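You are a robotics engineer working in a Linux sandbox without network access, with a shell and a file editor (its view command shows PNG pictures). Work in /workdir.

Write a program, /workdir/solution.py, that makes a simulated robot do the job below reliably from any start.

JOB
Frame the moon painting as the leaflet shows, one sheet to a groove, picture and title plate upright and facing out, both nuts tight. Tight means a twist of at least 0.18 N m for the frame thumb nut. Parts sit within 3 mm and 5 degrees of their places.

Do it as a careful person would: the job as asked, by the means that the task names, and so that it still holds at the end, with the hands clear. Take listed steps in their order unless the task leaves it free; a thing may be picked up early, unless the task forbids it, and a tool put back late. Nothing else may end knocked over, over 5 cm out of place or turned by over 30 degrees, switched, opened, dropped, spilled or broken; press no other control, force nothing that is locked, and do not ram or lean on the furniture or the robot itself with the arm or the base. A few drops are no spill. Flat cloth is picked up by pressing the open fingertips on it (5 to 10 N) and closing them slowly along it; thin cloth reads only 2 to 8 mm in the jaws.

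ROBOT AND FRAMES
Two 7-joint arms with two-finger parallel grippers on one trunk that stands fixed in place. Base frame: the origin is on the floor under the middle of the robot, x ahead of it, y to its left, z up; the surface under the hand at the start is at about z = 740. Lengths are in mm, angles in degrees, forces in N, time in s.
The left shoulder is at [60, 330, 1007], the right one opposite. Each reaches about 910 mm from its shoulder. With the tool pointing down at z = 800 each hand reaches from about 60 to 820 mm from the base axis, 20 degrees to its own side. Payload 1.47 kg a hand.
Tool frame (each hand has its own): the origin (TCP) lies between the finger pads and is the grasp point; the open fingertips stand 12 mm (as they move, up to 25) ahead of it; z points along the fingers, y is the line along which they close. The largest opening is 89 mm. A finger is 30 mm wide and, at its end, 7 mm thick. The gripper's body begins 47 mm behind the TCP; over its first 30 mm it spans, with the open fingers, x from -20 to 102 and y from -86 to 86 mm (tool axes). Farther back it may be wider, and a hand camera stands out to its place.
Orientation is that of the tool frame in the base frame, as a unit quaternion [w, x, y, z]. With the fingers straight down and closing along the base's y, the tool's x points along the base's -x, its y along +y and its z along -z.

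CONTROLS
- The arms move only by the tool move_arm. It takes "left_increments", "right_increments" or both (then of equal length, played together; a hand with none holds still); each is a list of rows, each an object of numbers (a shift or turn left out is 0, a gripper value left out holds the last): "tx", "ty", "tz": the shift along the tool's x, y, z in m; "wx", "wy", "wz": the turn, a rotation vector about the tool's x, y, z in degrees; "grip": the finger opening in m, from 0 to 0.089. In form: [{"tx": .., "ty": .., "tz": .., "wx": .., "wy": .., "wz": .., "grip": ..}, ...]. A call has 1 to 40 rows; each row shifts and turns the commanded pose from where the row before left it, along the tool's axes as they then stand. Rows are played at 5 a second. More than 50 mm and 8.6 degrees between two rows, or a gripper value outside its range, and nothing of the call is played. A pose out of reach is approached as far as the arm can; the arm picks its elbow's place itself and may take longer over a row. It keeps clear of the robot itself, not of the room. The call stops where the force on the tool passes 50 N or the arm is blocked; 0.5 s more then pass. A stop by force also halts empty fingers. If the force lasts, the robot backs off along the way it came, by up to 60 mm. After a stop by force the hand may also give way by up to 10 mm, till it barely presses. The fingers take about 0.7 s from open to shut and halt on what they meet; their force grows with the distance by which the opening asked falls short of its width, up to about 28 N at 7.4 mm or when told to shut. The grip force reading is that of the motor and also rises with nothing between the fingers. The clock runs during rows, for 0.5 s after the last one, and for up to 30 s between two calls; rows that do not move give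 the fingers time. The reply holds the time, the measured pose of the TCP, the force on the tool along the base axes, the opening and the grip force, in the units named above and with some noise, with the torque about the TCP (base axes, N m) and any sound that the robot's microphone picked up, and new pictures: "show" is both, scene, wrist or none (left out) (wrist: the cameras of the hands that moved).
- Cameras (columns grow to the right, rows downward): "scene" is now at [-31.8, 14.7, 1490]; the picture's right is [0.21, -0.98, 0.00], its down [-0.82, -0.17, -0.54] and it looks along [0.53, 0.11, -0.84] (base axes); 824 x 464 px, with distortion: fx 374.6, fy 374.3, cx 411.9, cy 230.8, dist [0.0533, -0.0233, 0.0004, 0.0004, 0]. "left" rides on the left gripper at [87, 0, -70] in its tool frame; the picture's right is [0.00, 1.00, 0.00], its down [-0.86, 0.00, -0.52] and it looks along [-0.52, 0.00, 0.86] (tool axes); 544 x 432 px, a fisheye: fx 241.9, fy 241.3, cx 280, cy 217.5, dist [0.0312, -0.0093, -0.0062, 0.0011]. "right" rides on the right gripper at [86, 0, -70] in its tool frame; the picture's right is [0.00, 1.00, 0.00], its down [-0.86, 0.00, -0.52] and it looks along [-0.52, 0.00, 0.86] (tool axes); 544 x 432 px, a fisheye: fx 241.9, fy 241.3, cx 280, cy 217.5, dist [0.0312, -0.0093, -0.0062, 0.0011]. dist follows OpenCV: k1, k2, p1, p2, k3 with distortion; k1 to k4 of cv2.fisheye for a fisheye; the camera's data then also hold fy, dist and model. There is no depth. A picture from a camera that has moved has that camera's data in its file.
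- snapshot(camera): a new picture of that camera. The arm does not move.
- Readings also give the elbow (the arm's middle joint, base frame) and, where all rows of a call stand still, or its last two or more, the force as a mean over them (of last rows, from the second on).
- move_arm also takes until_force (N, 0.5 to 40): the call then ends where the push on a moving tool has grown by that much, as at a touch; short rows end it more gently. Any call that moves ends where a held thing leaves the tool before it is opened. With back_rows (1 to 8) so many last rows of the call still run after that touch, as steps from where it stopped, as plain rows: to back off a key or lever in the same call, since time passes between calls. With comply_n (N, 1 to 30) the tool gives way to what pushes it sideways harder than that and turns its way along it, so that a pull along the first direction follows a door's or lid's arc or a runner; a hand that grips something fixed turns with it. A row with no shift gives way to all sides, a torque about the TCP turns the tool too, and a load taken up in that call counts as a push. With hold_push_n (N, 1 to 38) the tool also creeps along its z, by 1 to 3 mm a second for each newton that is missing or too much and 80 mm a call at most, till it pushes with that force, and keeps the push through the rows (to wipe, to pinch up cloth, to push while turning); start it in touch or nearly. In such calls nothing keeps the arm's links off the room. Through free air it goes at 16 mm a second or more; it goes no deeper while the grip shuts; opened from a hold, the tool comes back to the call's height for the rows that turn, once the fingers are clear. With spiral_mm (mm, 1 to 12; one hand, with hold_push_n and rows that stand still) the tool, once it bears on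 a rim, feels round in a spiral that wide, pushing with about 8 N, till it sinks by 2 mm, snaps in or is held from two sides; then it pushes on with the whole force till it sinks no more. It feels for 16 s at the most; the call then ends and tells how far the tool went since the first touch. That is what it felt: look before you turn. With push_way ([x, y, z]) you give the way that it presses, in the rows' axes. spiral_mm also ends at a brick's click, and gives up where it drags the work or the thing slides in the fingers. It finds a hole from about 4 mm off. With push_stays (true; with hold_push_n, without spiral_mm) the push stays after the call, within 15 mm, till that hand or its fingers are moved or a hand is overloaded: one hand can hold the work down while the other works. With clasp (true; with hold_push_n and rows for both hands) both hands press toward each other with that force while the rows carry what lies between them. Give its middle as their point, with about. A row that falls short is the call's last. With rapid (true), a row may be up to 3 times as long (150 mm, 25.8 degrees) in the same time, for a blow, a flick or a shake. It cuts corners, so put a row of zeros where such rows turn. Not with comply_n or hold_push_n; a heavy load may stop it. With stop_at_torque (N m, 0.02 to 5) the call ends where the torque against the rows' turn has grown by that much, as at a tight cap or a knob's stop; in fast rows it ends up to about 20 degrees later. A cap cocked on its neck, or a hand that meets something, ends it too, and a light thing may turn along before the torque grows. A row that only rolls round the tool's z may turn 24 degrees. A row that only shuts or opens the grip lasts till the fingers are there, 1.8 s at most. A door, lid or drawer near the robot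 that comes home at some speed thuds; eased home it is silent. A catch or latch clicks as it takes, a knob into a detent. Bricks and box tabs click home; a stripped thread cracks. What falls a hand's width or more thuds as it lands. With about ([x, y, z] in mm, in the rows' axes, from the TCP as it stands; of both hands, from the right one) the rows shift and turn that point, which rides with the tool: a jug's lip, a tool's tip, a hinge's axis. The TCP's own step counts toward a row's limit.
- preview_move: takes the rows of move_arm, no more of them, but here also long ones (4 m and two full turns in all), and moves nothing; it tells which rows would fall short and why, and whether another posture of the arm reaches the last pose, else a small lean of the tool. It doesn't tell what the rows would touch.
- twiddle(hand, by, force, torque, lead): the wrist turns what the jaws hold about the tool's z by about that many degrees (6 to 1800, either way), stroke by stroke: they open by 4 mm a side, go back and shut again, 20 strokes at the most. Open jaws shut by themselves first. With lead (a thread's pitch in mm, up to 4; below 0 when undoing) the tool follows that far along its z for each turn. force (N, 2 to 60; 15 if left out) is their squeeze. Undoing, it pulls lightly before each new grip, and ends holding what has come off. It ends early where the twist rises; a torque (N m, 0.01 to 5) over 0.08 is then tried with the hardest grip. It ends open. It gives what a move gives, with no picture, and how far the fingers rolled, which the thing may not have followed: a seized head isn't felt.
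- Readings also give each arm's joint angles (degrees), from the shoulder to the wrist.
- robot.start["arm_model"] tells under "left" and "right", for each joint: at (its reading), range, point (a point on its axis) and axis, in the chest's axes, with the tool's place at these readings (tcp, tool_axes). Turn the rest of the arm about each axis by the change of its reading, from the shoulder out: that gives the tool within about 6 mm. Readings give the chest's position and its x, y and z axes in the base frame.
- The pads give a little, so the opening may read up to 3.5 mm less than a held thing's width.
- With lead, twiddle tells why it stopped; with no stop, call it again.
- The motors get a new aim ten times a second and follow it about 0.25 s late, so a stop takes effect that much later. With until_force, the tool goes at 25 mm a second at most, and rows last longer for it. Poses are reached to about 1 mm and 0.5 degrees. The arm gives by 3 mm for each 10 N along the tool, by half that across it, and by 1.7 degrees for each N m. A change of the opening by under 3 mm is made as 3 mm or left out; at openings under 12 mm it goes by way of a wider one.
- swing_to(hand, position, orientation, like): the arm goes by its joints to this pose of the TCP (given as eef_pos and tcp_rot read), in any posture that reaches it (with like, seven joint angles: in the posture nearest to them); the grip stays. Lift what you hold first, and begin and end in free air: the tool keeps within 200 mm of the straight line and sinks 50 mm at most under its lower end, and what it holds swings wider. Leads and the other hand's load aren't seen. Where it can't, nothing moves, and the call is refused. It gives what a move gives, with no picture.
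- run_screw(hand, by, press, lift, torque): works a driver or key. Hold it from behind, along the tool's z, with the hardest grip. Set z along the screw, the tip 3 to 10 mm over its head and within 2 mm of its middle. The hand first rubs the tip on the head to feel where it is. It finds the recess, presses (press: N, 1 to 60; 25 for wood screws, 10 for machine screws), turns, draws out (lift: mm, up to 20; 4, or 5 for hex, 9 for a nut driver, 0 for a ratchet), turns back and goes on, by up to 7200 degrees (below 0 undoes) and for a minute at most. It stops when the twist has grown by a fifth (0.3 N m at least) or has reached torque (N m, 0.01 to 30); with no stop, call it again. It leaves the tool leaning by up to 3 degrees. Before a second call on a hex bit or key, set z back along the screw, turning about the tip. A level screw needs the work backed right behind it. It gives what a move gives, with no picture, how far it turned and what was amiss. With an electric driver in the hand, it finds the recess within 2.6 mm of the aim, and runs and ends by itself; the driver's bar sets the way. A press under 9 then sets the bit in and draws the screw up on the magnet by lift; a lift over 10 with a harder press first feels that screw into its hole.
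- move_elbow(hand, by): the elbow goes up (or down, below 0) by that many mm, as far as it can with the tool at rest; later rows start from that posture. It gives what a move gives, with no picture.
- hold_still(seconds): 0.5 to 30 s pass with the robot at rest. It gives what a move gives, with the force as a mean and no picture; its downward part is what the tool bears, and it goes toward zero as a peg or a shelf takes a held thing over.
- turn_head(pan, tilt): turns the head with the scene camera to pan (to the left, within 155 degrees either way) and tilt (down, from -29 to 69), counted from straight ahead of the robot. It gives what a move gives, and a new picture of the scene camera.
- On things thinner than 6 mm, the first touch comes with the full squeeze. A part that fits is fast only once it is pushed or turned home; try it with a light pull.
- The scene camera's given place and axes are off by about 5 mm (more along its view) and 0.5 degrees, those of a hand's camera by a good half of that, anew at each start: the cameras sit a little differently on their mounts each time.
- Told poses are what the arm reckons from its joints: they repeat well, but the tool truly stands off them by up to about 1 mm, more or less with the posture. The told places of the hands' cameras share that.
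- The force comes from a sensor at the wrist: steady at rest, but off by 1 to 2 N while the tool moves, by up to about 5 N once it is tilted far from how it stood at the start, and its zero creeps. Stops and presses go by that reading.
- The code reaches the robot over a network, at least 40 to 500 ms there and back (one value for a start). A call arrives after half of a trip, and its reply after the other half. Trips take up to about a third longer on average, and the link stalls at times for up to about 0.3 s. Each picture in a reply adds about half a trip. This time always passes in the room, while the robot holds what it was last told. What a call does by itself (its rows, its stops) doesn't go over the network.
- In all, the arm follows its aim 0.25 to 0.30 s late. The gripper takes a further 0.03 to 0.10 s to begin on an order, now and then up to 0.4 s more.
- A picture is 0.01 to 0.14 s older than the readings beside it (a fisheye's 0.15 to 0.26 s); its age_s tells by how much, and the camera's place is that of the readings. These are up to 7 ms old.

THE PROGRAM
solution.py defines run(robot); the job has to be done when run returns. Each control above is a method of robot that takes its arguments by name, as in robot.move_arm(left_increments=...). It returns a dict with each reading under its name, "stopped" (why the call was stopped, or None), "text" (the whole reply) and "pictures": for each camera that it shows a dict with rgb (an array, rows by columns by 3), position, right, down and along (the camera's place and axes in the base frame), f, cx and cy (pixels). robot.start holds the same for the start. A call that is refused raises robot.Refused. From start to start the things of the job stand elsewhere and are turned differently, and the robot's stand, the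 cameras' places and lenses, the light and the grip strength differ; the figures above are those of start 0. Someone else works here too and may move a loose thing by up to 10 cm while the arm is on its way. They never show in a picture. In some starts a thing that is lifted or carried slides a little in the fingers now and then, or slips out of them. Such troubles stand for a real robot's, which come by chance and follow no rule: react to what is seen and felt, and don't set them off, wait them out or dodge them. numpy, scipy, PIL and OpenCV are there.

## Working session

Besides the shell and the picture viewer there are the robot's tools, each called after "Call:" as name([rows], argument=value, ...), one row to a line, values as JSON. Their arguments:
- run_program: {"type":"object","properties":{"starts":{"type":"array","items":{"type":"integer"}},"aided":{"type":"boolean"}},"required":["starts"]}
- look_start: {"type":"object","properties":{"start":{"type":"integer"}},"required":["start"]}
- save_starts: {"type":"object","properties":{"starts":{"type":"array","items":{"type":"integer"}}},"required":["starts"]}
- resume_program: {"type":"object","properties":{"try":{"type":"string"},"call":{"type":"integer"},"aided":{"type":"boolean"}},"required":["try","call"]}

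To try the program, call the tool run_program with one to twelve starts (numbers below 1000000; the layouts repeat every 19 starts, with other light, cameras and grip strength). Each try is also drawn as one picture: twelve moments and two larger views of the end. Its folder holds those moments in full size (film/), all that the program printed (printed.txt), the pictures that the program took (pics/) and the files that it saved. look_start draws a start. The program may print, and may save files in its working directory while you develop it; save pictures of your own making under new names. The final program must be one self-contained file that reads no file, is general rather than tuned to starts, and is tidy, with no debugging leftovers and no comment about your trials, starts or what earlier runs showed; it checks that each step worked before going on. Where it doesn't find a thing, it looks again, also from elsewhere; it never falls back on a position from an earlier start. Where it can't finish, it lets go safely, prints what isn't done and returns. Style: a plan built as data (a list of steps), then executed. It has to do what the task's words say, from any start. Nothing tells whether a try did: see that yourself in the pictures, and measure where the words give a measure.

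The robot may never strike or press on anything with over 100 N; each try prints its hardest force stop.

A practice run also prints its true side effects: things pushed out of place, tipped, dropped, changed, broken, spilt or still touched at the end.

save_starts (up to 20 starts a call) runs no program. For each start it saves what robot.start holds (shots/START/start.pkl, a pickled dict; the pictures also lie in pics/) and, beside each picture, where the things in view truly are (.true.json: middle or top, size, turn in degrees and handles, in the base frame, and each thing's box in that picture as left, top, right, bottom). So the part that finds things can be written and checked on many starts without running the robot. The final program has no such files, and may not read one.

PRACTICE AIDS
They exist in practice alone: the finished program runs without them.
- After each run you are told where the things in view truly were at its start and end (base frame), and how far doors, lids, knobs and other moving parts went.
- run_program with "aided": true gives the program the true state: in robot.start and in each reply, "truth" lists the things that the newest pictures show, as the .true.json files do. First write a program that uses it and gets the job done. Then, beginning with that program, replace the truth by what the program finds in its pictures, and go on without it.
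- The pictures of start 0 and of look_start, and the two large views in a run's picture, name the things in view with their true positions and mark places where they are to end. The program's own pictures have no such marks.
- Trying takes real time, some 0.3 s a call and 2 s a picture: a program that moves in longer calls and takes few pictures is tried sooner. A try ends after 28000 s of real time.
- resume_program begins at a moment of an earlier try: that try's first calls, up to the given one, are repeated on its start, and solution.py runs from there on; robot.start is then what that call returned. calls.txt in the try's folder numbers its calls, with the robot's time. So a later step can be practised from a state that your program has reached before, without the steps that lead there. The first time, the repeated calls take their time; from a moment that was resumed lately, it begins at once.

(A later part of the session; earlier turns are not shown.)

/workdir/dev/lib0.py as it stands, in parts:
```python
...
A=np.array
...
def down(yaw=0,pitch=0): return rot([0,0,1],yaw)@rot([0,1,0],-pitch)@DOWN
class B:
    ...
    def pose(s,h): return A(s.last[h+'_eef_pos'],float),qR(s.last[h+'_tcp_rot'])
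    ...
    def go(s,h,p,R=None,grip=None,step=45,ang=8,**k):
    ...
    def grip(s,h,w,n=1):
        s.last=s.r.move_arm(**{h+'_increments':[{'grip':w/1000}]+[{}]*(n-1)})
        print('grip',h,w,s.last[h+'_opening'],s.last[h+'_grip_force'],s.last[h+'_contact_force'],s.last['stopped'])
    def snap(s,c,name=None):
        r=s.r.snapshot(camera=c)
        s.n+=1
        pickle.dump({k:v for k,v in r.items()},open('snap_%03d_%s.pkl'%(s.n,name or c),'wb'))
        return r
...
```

Call:
run_program(starts=[1], aided=true)

```text
start 1: the program ran to its end; ended at 36 s after 34 calls; force stops 0; side effects: none; picture: runs/003_start1/film.png
truly, at the start (base frame, mm): frame foot middle [570.0, 110.0, 829.0], turned -92.0 degrees; grooved frame side middle [397.0, 174.0, 808.0], turned 112.0 degrees; grooved frame side middle [400.0, 85.0, 808.0], turned 5.0 degrees; backing board middle [605.0, 399.0, 808.0], turned -92.0 degrees; moon painting middle [489.0, -178.0, 808.0], turned -92.0 degrees; window mount middle [505.0, 402.0, 808.0], turned -92.0 degrees; acrylic pane middle [595.0, -180.0, 808.0], turned -92.0 degrees; frame top rail middle [455.0, 113.0, 759.0], turned -92.0 degrees; title plate middle [420.0, -76.0, 767.0], turned -92.0 degrees; frame thumb nut middle [570.0, 280.0, 759.0], turned 95.0 degrees; frame thumb nut middle [478.0, -33.0, 759.0], turned -145.0 degrees; picture frame board middle [540.0, 111.0, 757.0], turned -92.0 degrees; picture frame leaflet middle [846.0, 138.0, 873.0], turned -90.0 degrees
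truly, at the end (base frame, mm): frame foot middle [570.0, 110.0, 829.0], turned -92.0 degrees; grooved frame side middle [397.0, 174.0, 808.0], turned 112.0 degrees; grooved frame side middle [400.0, 85.0, 808.0], turned 5.0 degrees; backing board middle [605.0, 399.0, 808.0], turned -92.0 degrees; moon painting middle [497.0, -178.0, 808.0], turned -92.0 degrees; window mount middle [505.0, 402.0, 808.0], turned -92.0 degrees; acrylic pane middle [595.0, -180.0, 808.0], turned -92.0 degrees; frame top rail middle [455.0, 113.0, 759.0], turned -92.0 degrees; title plate middle [420.0, -76.0, 767.0], turned -92.0 degrees; frame thumb nut middle [570.0, 280.0, 759.0], turned 95.0 degrees; frame thumb nut middle [478.0, -33.0, 759.0], turned -145.0 degrees; picture frame board middle [540.0, 111.0, 757.0], turned -92.0 degrees
 None F [-0.3, 0.1, -0.2] op 88.8 J [68.1, -47.4, -46.6, 127.1, -32.3, 89.6, -147.4] t 1.4
go left [ 600.  140. 1030.] err [-0.2 -0.2 -0.1] 0.18 None F [-0.2, 0.0, -0.3] op 88.8 J [36.3, 4.6, -15.1, 107.5, -7.9, 49.7, -154.5] t 3.0
dict_keys(['stopped', 'text', 'taken', 'truth', 'pictures']) taken
go left [ 700.  140. 1030.] err [-0.2  0.2  1.4] 0.17 None F [-0.1, -0.4, 0.3] op 88.8 J [29.5, 23.8, -14.3, 82.2, -0.2, 55.3, -162.7] t 5.2
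go left [ 720.  230. 1020.] err [ 0.2 -1.5 -1.8] 0.27 None F [-0.2, 0.0, 0.2] op 88.8 J [23.2, 23.8, -17.1, 85.1, 5.1, 52.1, -173.7] t 7.4
go left [ 720.   50. 1020.] err [1.  1.2 0.5] 0.39 None F [0.2, 0.7, 0.5] op 88.8 J [33.3, 37.4, -13.0, 62.8, -0.7, 62.3, -155.4] t 9.0
go left [730.  50. 930.] err [-0.6 -1.4 -0.1] 0.3 None F [0.0, 0.0, 0.2] op 88.8 J [34.0, 41.4, -13.9, 71.1, 1.3, 50.3, -155.6] t 11.2
go left [730. 140. 930.] err [ 0.3 -1.2 -0.6] 0.49 None F [0.4, 0.0, 0.3] op 88.8 J [27.0, 33.5, -12.7, 84.4, 2.1, 43.3, -163.7] t 13.4
go left [730. 230. 930.] err [-0.8  2.   0.3] 0.36 None F [-0.1, 0.4, 0.5] op 88.8 J [20.3, 29.1, -13.6, 91.4, 4.6, 40.4, -173.3] t 15.0
go left [600. 110. 960.] err [0.8 1.3 1. ] 0.26 None F [0.0, 0.0, 0.1] op 88.8 J [31.1, 22.7, -11.3, 88.6, 4.8, 69.2, -161.1] t 17.6
go left [610. 110. 850.] err [-1.2 -0.8  0.9] 0.23 None F [0.0, -0.2, 0.0] op 88.8 J [29.4, 30.3, -9.1, 95.7, 5.8, 54.4, -161.8] t 19.8
go left [600. 110. 960.] err [ 0.3 -0.3 -1. ] 0.34 None F [-0.1, -0.1, -0.4] op 88.8 J [31.1, 22.8, -10.9, 88.7, 4.2, 69.0, -160.5] t 21.3
go left [430. 174. 900.] err [-0.5 -0.3  0.7] 0.2 None F [-0.3, -0.2, 0.4] op 88.8 J [32.5, -8.0, -9.3, 137.2, -1.8, 50.8, -155.7] t 23.0
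go left [430.  85. 900.] err [ 1.  -0.8  0. ] 0.28 None F [0.5, -0.5, 0.3] op 88.8 J [37.0, 0.2, -3.5, 128.3, 0.0, 51.7, -146.6] t 24.4
go left [430. -76. 830.] err [0.7 1.8 0.9] 0.41 None F [-0.1, -0.1, 0.1] op 88.8 J [47.5, 24.0, 0.0, 108.8, -0.1, 46.9, -132.5] t 26.8
go left [490. -33. 810.] err [-1.3 -1.5 -0.2] 0.2 None F [-0.1, 0.0, -0.1] op 88.8 J [41.1, 28.6, -0.8, 105.5, 0.5, 45.8, -139.9] t 28.8
go left [430. -33. 960.] err [ 1.6 -0.3 -0.3] 0.16 None F [-0.1, 0.0, 0.1] op 88.8 J [42.3, 9.8, 2.1, 106.1, -0.3, 64.1, -135.5] t 31.2
go left [430. 400. 960.] err [-0.2  0.1  1. ] 0.16 None F [-0.3, -0.3, 0.1] op 88.8 J [36.9, -24.2, -43.0, 135.1, -18.1, 64.4, -175.5] t 33.8
go right [ 420. -180.  930.] err [-0.4  0.7  1. ] 0.11 None F [-0.3, 0.2, 0.3] op 88.8 J [86.9, -26.0, -59.1, 135.5, -25.5, 61.2, -136.5] t 35.8
```

```bash
cd /workdir; ls runs/003_start1 runs/003_start1/*/; head -c 1500 runs/003_start1/printed.txt; cat runs/003_start1/calls.txt | head -20
```

```text
runs/003_start1:
calls.txt
film
film.png
pics
printed.txt
snap_001_leaf1.pkl
snap_002_leaf2.pkl
snap_003_leaf3.pkl
snap_004_leaf4.pkl
snap_005_leaf5.pkl
snap_006_leaf6.pkl
snap_007_leaf7.pkl
snap_008_foot1.pkl
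snap_009_foot2.pkl
snap_010_side1.pkl
snap_011_side2.pkl
snap_012_plate.pkl
snap_013_nut.pkl
snap_014_sheets.pkl
snap_015_sheets.pkl
snap_016_scene.pkl
solution.py

runs/003_start1/film/:
00_0s.png
01_5s.png
02_5s.png
03_11s.png
04_18s.png
05_23s.png
06_23s.png
07_29s.png
08_34s.png
09_36s.png
10_36s.png
11_36s.png

runs/003_start1/pics/:
000_left.json
000_left.png
000_right.json
000_right.png
000_scene.json
000_scene.png
003_left.json
003_left.png
006_left.json
006_left.png
008_left.json
008_left.png
010_left.json
010_left.png
013_left.json
013_left.png
015_left.json
015_left.png
017_left.json
017_left.png
020_left.json
020_left.png
022_left.json
022_left.png
026_left.json
026_left.png
028_left.json
028_left.png
030_left.json
030_left.png
033_left.json
033_left.png
037_left.json
037_left.png
039_right.json
039_right.png
040_scene.json
040_scene.png
dict_keys(['stopped', 'text', 't', 'left_eef_pos', 'left_tcp_rot', 'left_contact_force', 'left_wrist_torque', 'left_opening', 'left_grip_force', 'left_joint angles', 'left_elbow', 'right_eef_pos', 'right_tcp_rot', 'right_contact_force', 'right_wrist_torque', 'right_opening', 'right_grip_force', 'right_joint angles', 'right_elbow', 'chest position', 'chest axes', 'head pan, tilt', 'truth', 'pictures', 'arm_model'])
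[{'name': 'frame foot', 'centre': [570.0, 110.0, 829.0], 'size': [220.0, 90.0, 154.0], 'yaw': -92.0, 'tilt': 0, 'foot_top_z': [752.0, 905.0]}, {'name': 'grooved frame side', 'centre': [397.0, 174.0, 808.0], 'size': [25.0, 36.0, 112.0], 'yaw': 112.0, 'tilt': 0, 'foot_top_z': [752.0, 864.0]}, {'name': 'grooved frame side', 'centre': [400.0, 85.0, 808.0], 'size': [25.0, 36.0, 112.0], 'yaw': 5.0, 'tilt': 0, 'foot_top_z': [752.0, 864.0]}, {'name': 'backing board', 'centre': [605.0, 399.0, 808.0], 'size': [148.0, 2.0, 105.0], 'yaw': -92.0, 'tilt': 3, 'foot_top_z': [756.0, 861.0]}, {'name': 'moon painting', 'centre': [489.0, -178.0, 808.0], 'size': [148.0, 2.0, 105.0], 'yaw': -92.0, 'tilt': 3, 'foot_top_z': [756.0, 861.0]}, {'name': 'window mount', 'centre': [505.0, 402.0, 808.0], 'size': [148.0, 2.0, 105.0], 'yaw': -92.0, 'tilt': 3, 'foot_top_z': [756.0, 861.0]}, {'name': 'acrylic pane', 'centre': [595.0, -180.0, 808.0], 'size': [148.0, 2.0, 105.0], 'yaw': -92.0, 'tilt': 3, 'foot_top_z': [756.0, 861.0]}, {'name': 'frame top rail', 'centre': [455.0, 113.0, 759.0], 'size': 1 1.4 s move_arm
2 3.0 s move_arm
3 3.1 s snapshot
4 5.2 s move_arm
5 5.3 s snapshot
6 7.4 s move_arm
7 7.5 s snapshot
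8 9.0 s move_arm
9 9.1 s snapshot
10 11.2 s move_arm
11 11.4 s snapshot
12 13.4 s move_arm
13 13.6 s snapshot
14 15.0 s move_arm
15 15.2 s snapshot
16 17.6 s move_arm
17 17.8 s snapshot
18 19.8 s move_arm
19 20.0 s snapshot
20 21.3 s move_arm
```

View /workdir/runs/003_start1/film.png

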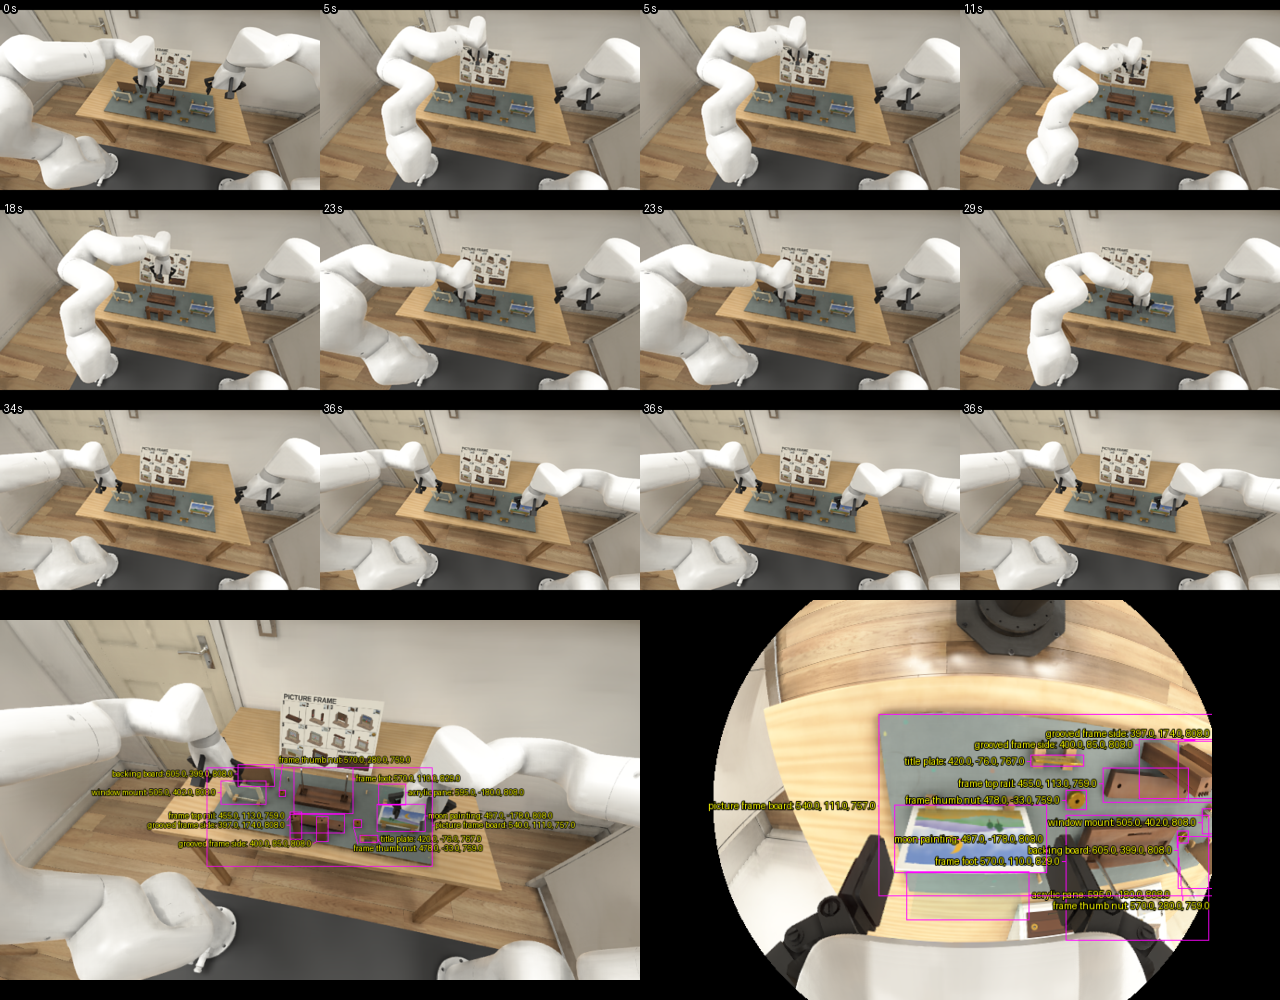

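```bash
cd /workdir; cat > dev/mont.py <<'E'
import sys,cv2,numpy as np
# mont.py out scale cols [rot] files...
out=sys.argv[1];sc=float(sys.argv[2]);cols=int(sys.argv[3]);fs=sys.argv[4:]
rot=False
if fs[0]=='rot': rot=True;fs=fs[1:]
ims=[]
for f in fs:
    im=cv2.imread(f)
    if rot and 'scene' not in f: im=im[::-1,::-1].copy()
    im=cv2.resize(im,None,fx=sc,fy=sc,interpolation=cv2.INTER_CUBIC if sc>1 else cv2.INTER_AREA)
    cv2.putText(im,'/'.join(f.split('/')[-3:]).replace('pics/','').replace('.png',''),(4,16),0,0.5,(0,255,255),1)
    ims.append(im)
H=max(i.shape[0] for i in ims);W=max(i.shape[1] for i in ims)
rows=(len(ims)+cols-1)//cols
M=np.zeros((rows*H,cols*W,3),np.uint8)
for k,i in enumerate(ims): M[k//cols*H:k//cols*H+i.shape[0],k%cols*W:k%cols*W+i.shape[1]]=i
cv2.imwrite(out,M)
E
P=runs/003_start1/pics; python3 dev/mont.py pics/a.png 1.8 2 rot $P/006_left.png $P/008_left.png $P/010_left.png $P/003_left.png;  python3 dev/mont.py pics/b.png 1.8 2 rot $P/013_left.png $P/015_left.png $P/017_left.png $P/020_left.png
```

```text
(no output)
```

View /workdir/pics/a.png

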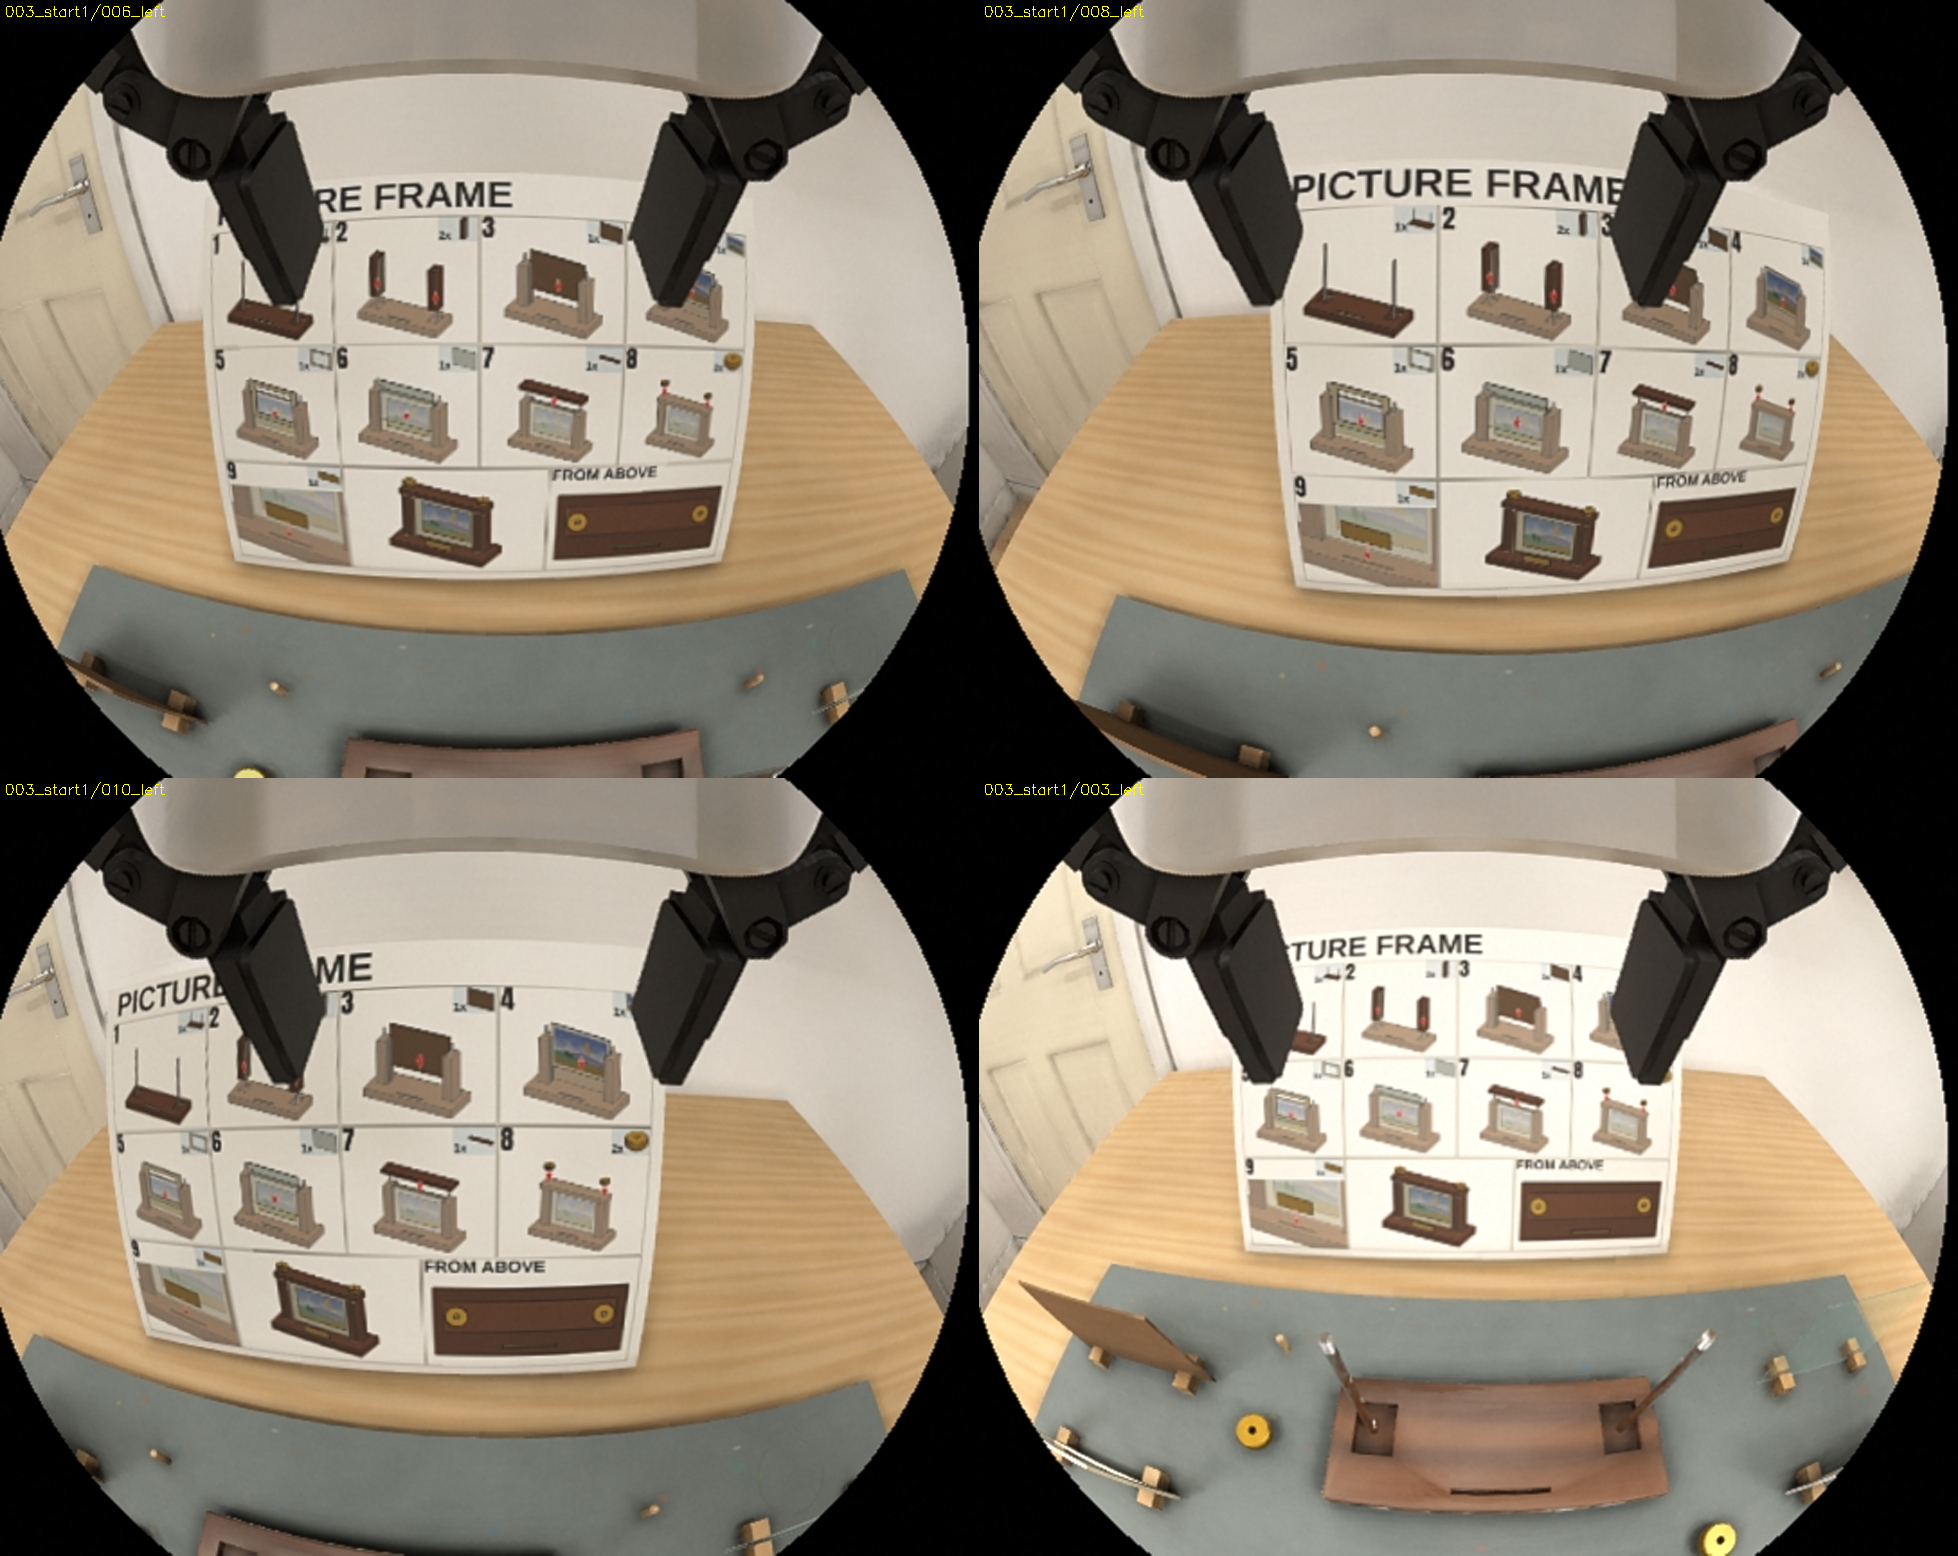

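View /workdir/pics/b.png

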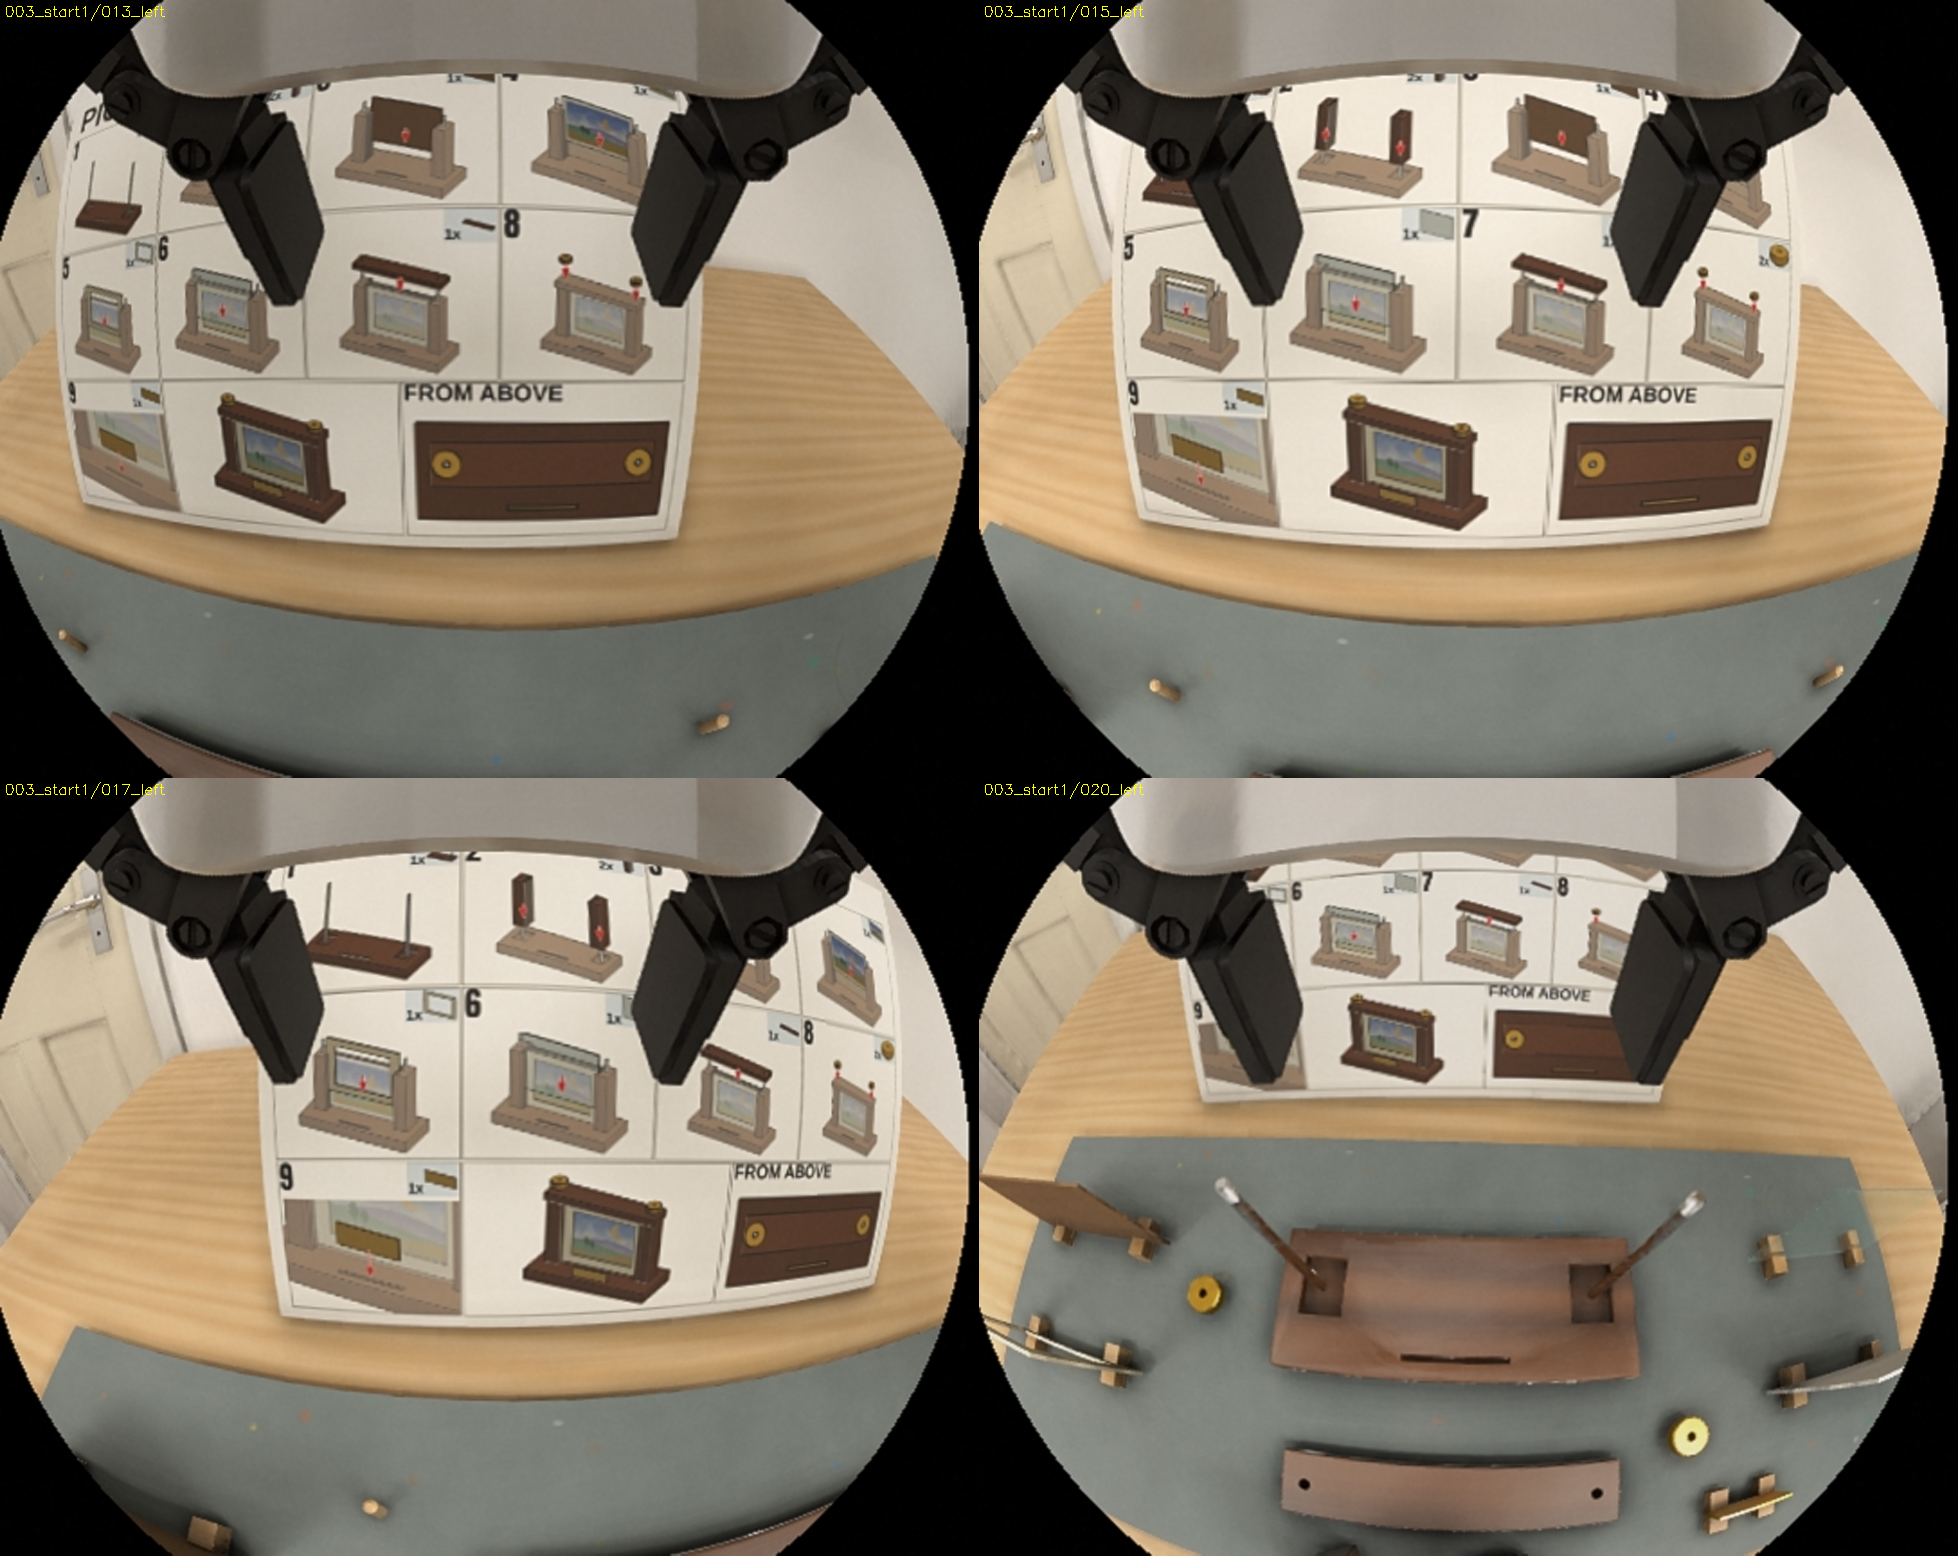

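```bash
cd /workdir; P=runs/003_start1/pics; python3 dev/mont.py pics/a.png 1.7 2 rot $P/022_left.png $P/026_left.png $P/028_left.png $P/030_left.png;  python3 dev/mont.py pics/b.png 1.7 2 rot $P/033_left.png $P/037_left.png $P/039_right.png
```

```text
(no output)
```

View /workdir/pics/a.png

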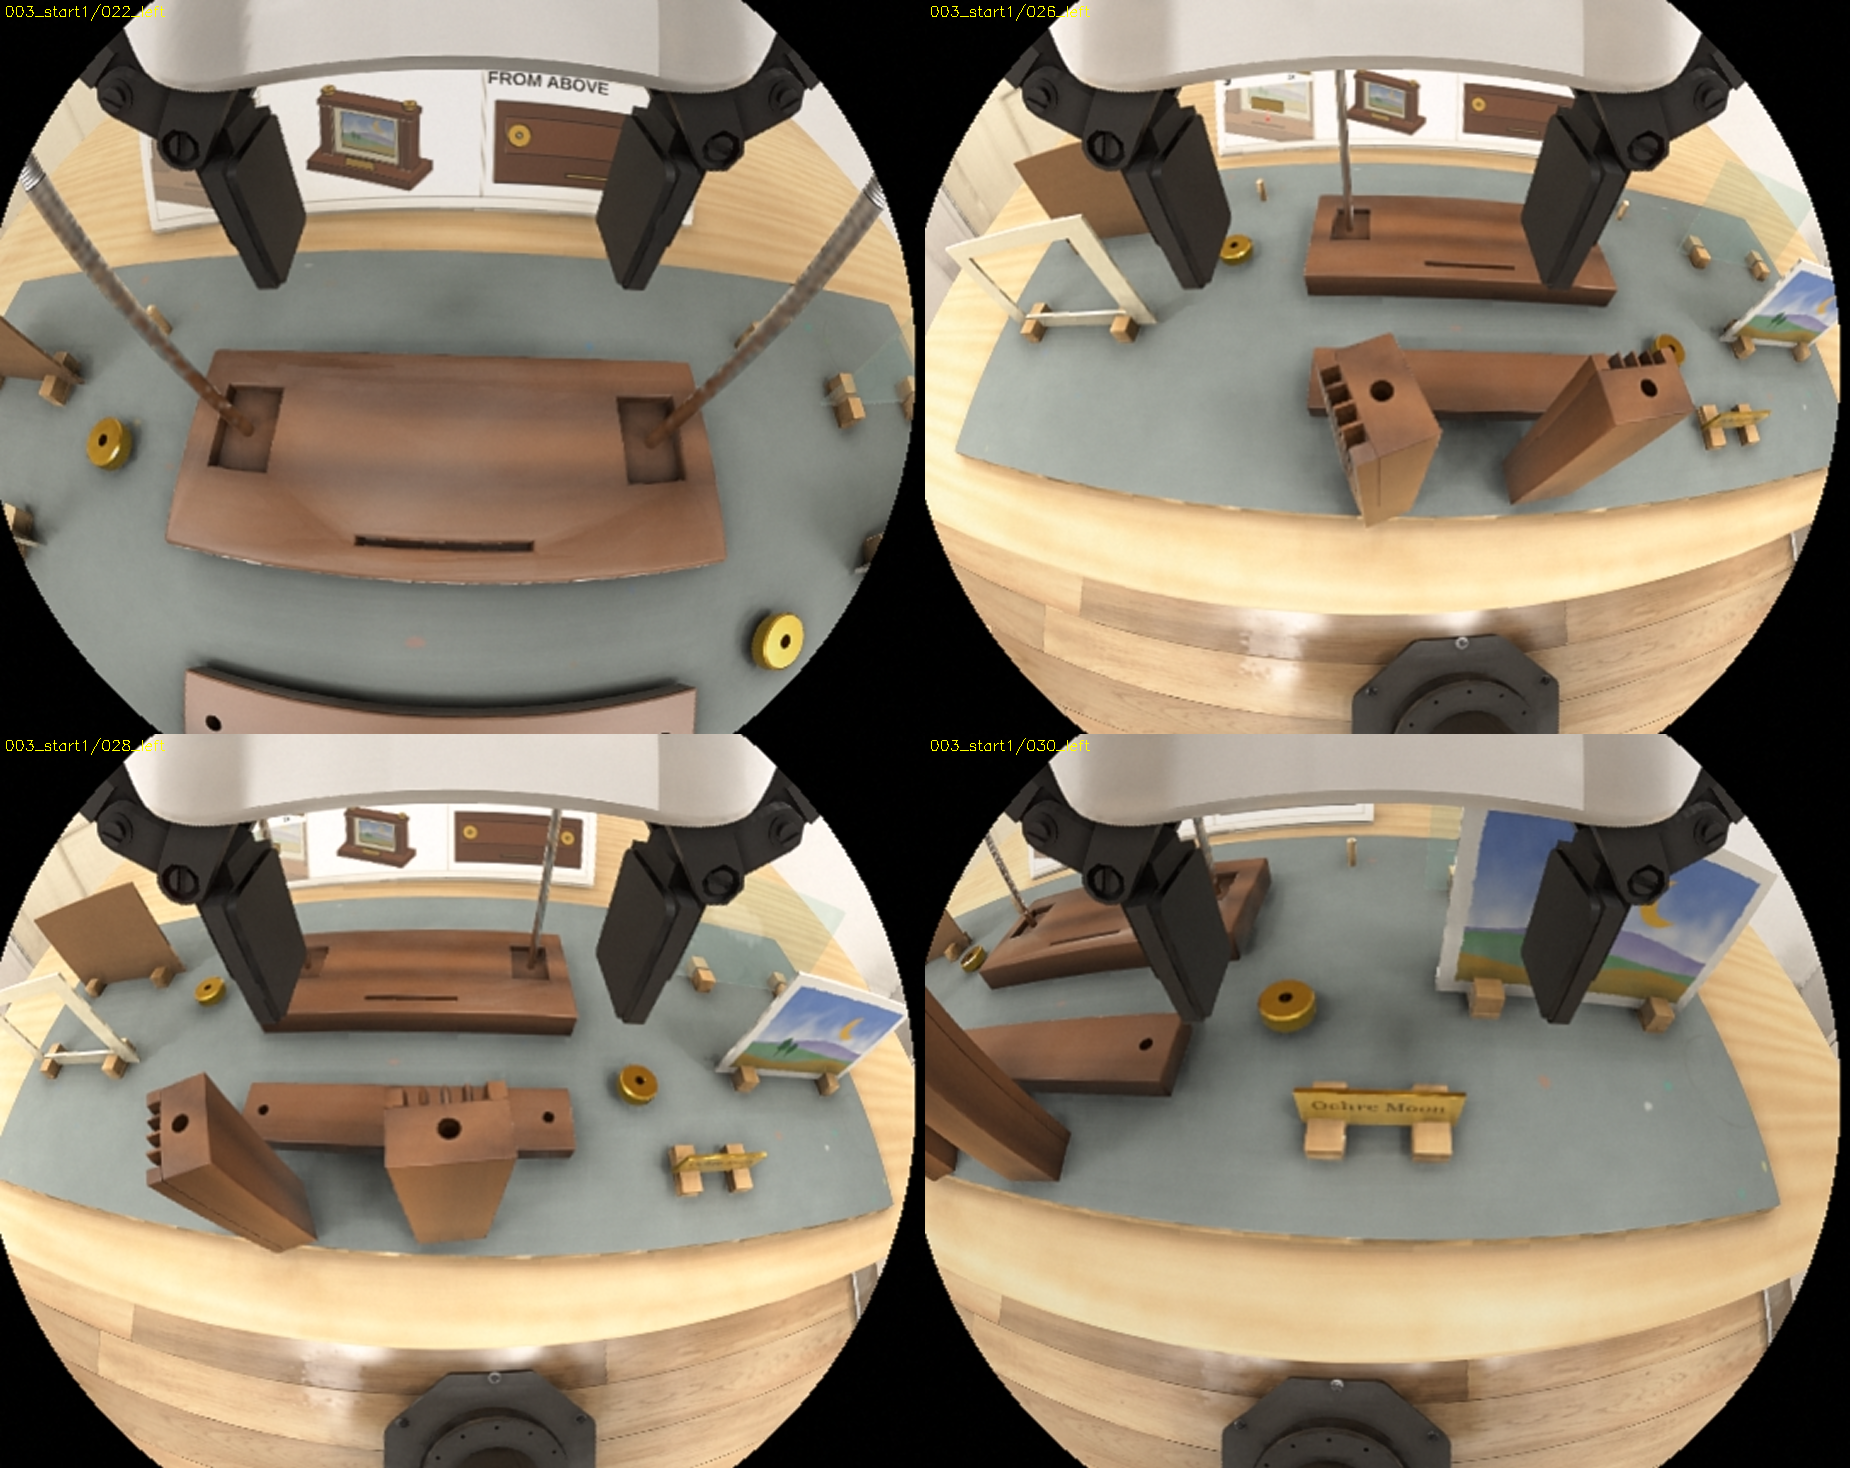

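View /workdir/pics/b.png

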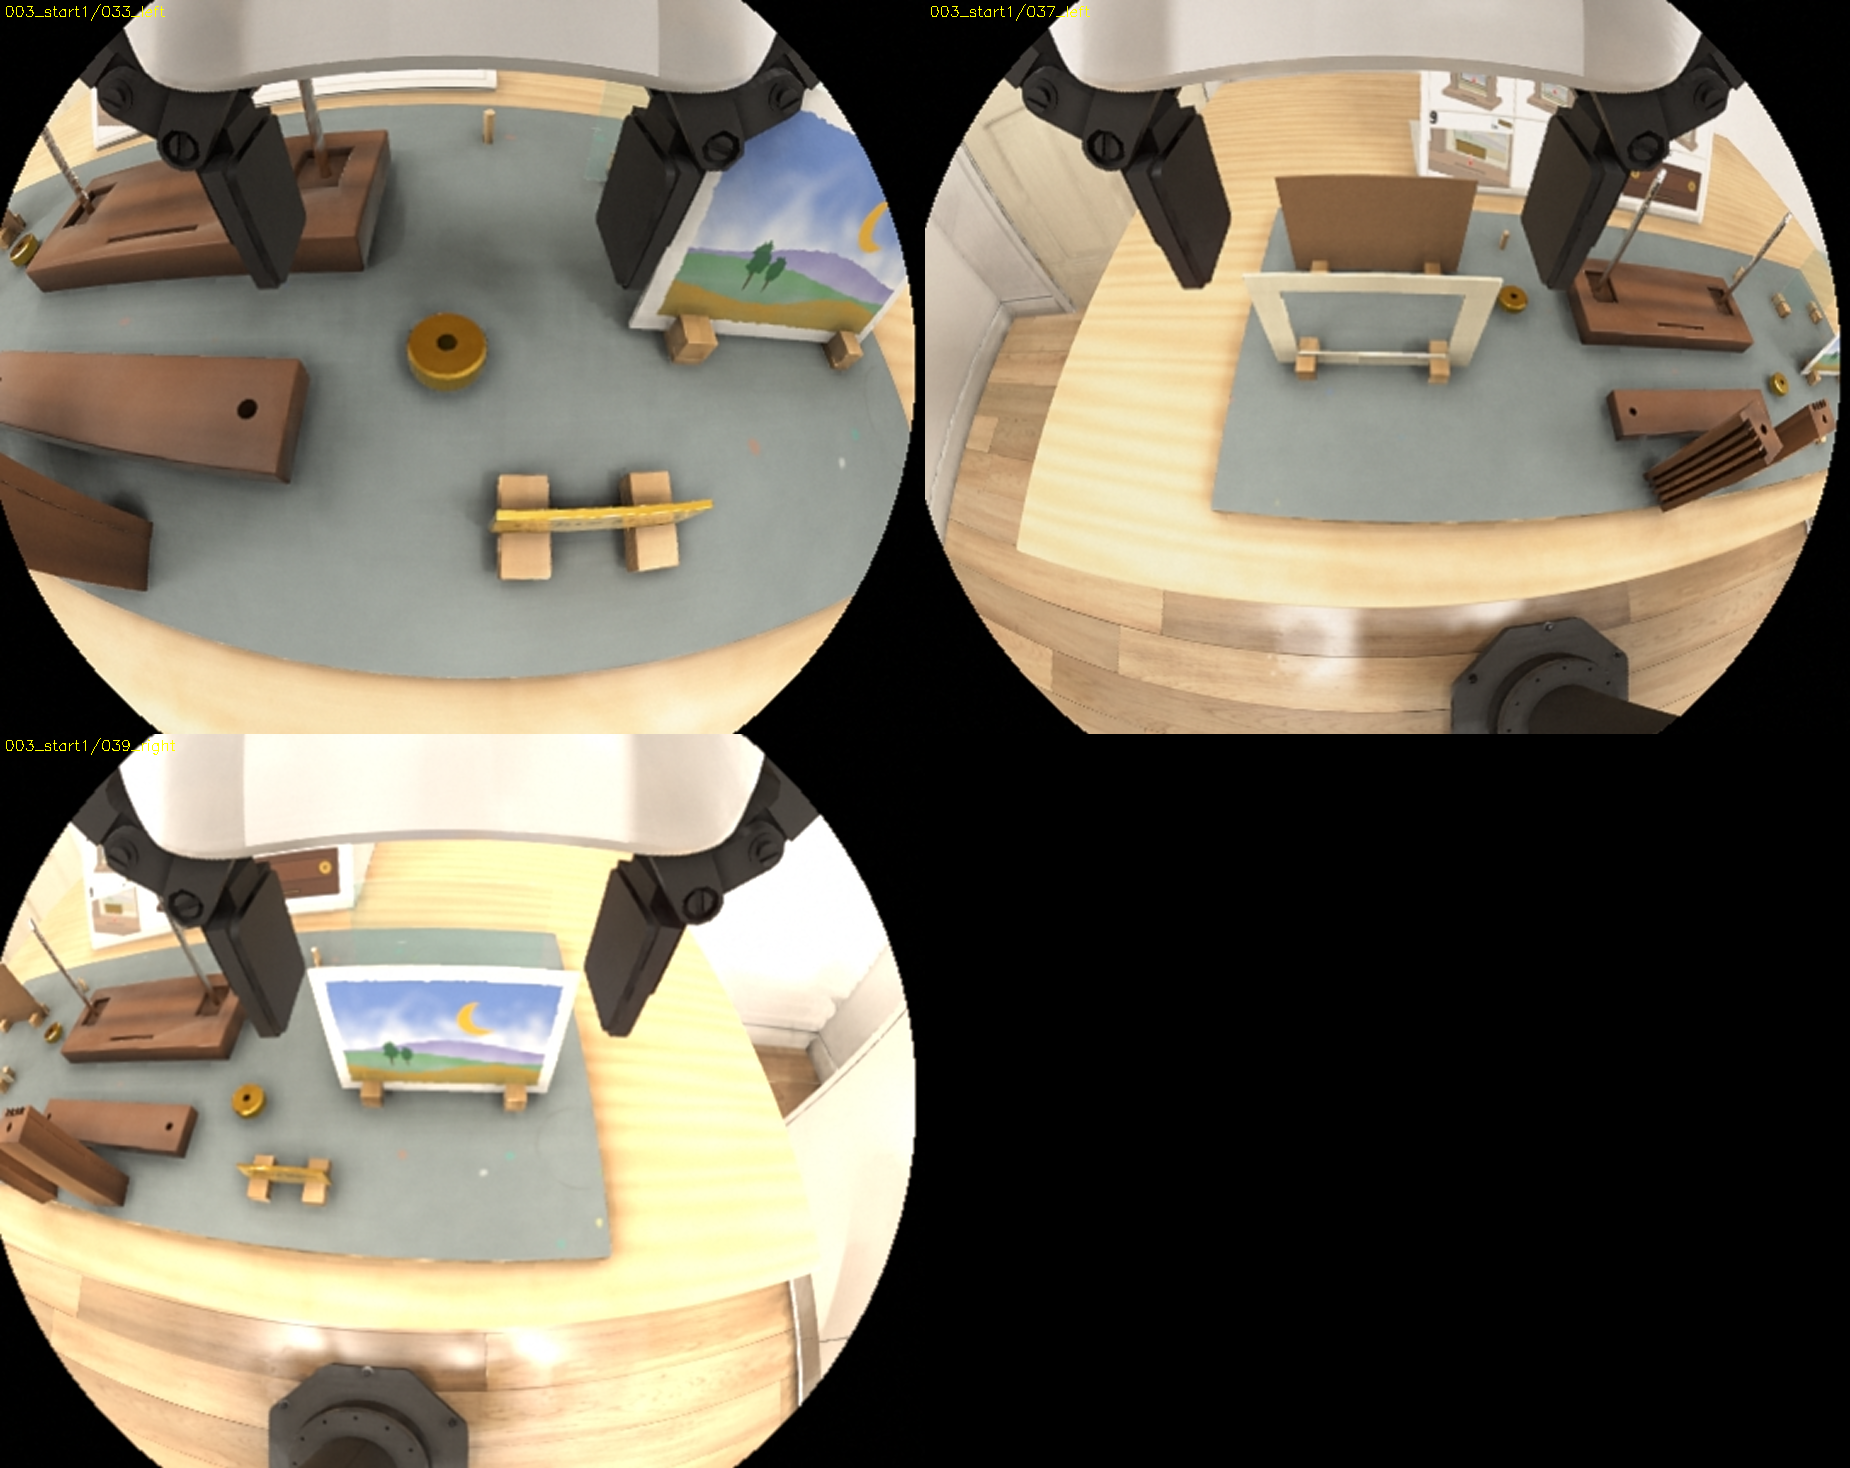

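```bash
cd /workdir; cat >> dev/lib0.py <<'E'
CAM=A([87.,0,-70])
def look(b,h,cam,target,upish,**k):
    """tool pose with camera at cam, target 20 deg off the optical axis on the free side"""
    d=A(target,float)-cam; d/=np.linalg.norm(d)
    x=A(upish,float); x=x-d*(x@d); x/=np.linalg.norm(x)
    R=np.c_[x,np.cross(d,x),d]@rot([0,1,0],12)
    return b.go(h,A(cam,float)-R@CAM,R,**k)
E
cat > dev/e2.py <<'E'
def run(robot):
    b=B(robot)
    b.go('right',[400,-300,1050],down())
    # fingertip lengths
    b.go('left',[400,330,950],down(30))
    for w in (89,70,50,36,20,0):
        b.go('left',[400,330,790],down(30),grip=w); b.grip('left',w,3)
        p,R=b.pose('left'); 
        b.go('left',[400,330,755],step=1,until_force=3)
        b.last=robot.hold_still(seconds=0.5); print('touch',w,b.last['left_opening'],b.last['left_eef_pos'],b.last['left_contact_force'])
        b.go('left',[400,330,790])
        b.snap('left','fing%d'%w)
    b.go('left',[400,330,960],down(0),grip=89)
    # rod tip
    b.go('left',[600,195,915],down(0)); b.snap('left','rod1')
    b.go('left',[620,195,880],down(0)); b.snap('left','rod2')
    b.go('left',[620,195,960],down(0))
    b.go('left',[460,85,960],down(5))
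    b.go('left',[460,85,862],down(5)); b.snap('left','sidetop')
    b.go('left',[460,85,920],down(5))
    b.go('left',[400,85,920],down(5),grip=60)
    b.go('left',[400,85,865],down(5)); b.snap('left','pre')
    b.grip('left',0,3); b.snap('left','held')
    b.go('left',[400,85,1100],down(5)); b.snap('left','held2')
    b.go('left',[400,85,1100],down(90))
    b.go('left',[400,85,1100],down(180));
    b.go('left',[400,85,1100],down(270));
    look(b,'right',A([400,-130,1120.]),[400,85,1080],[0,0,1]); b.snap('right','view1')
    b.go('left',[400,85,1100],down(180)); b.snap('right','view2')
    b.go('left',[400,85,1100],down(90)); b.snap('right','view3')
    b.go('left',[400,85,1100],down(180)); b.go('left',[400,85,1100],down(270));
    b.go('left',[400,85,1230],down(270));
    look(b,'right',A([400,-20,1120.]),[400,85,1130],[0,0,1]); b.snap('right','view4')
    b.snap('scene')
E
cat dev/lib0.py dev/e2.py > solution.py
```

```text
(no output)
```

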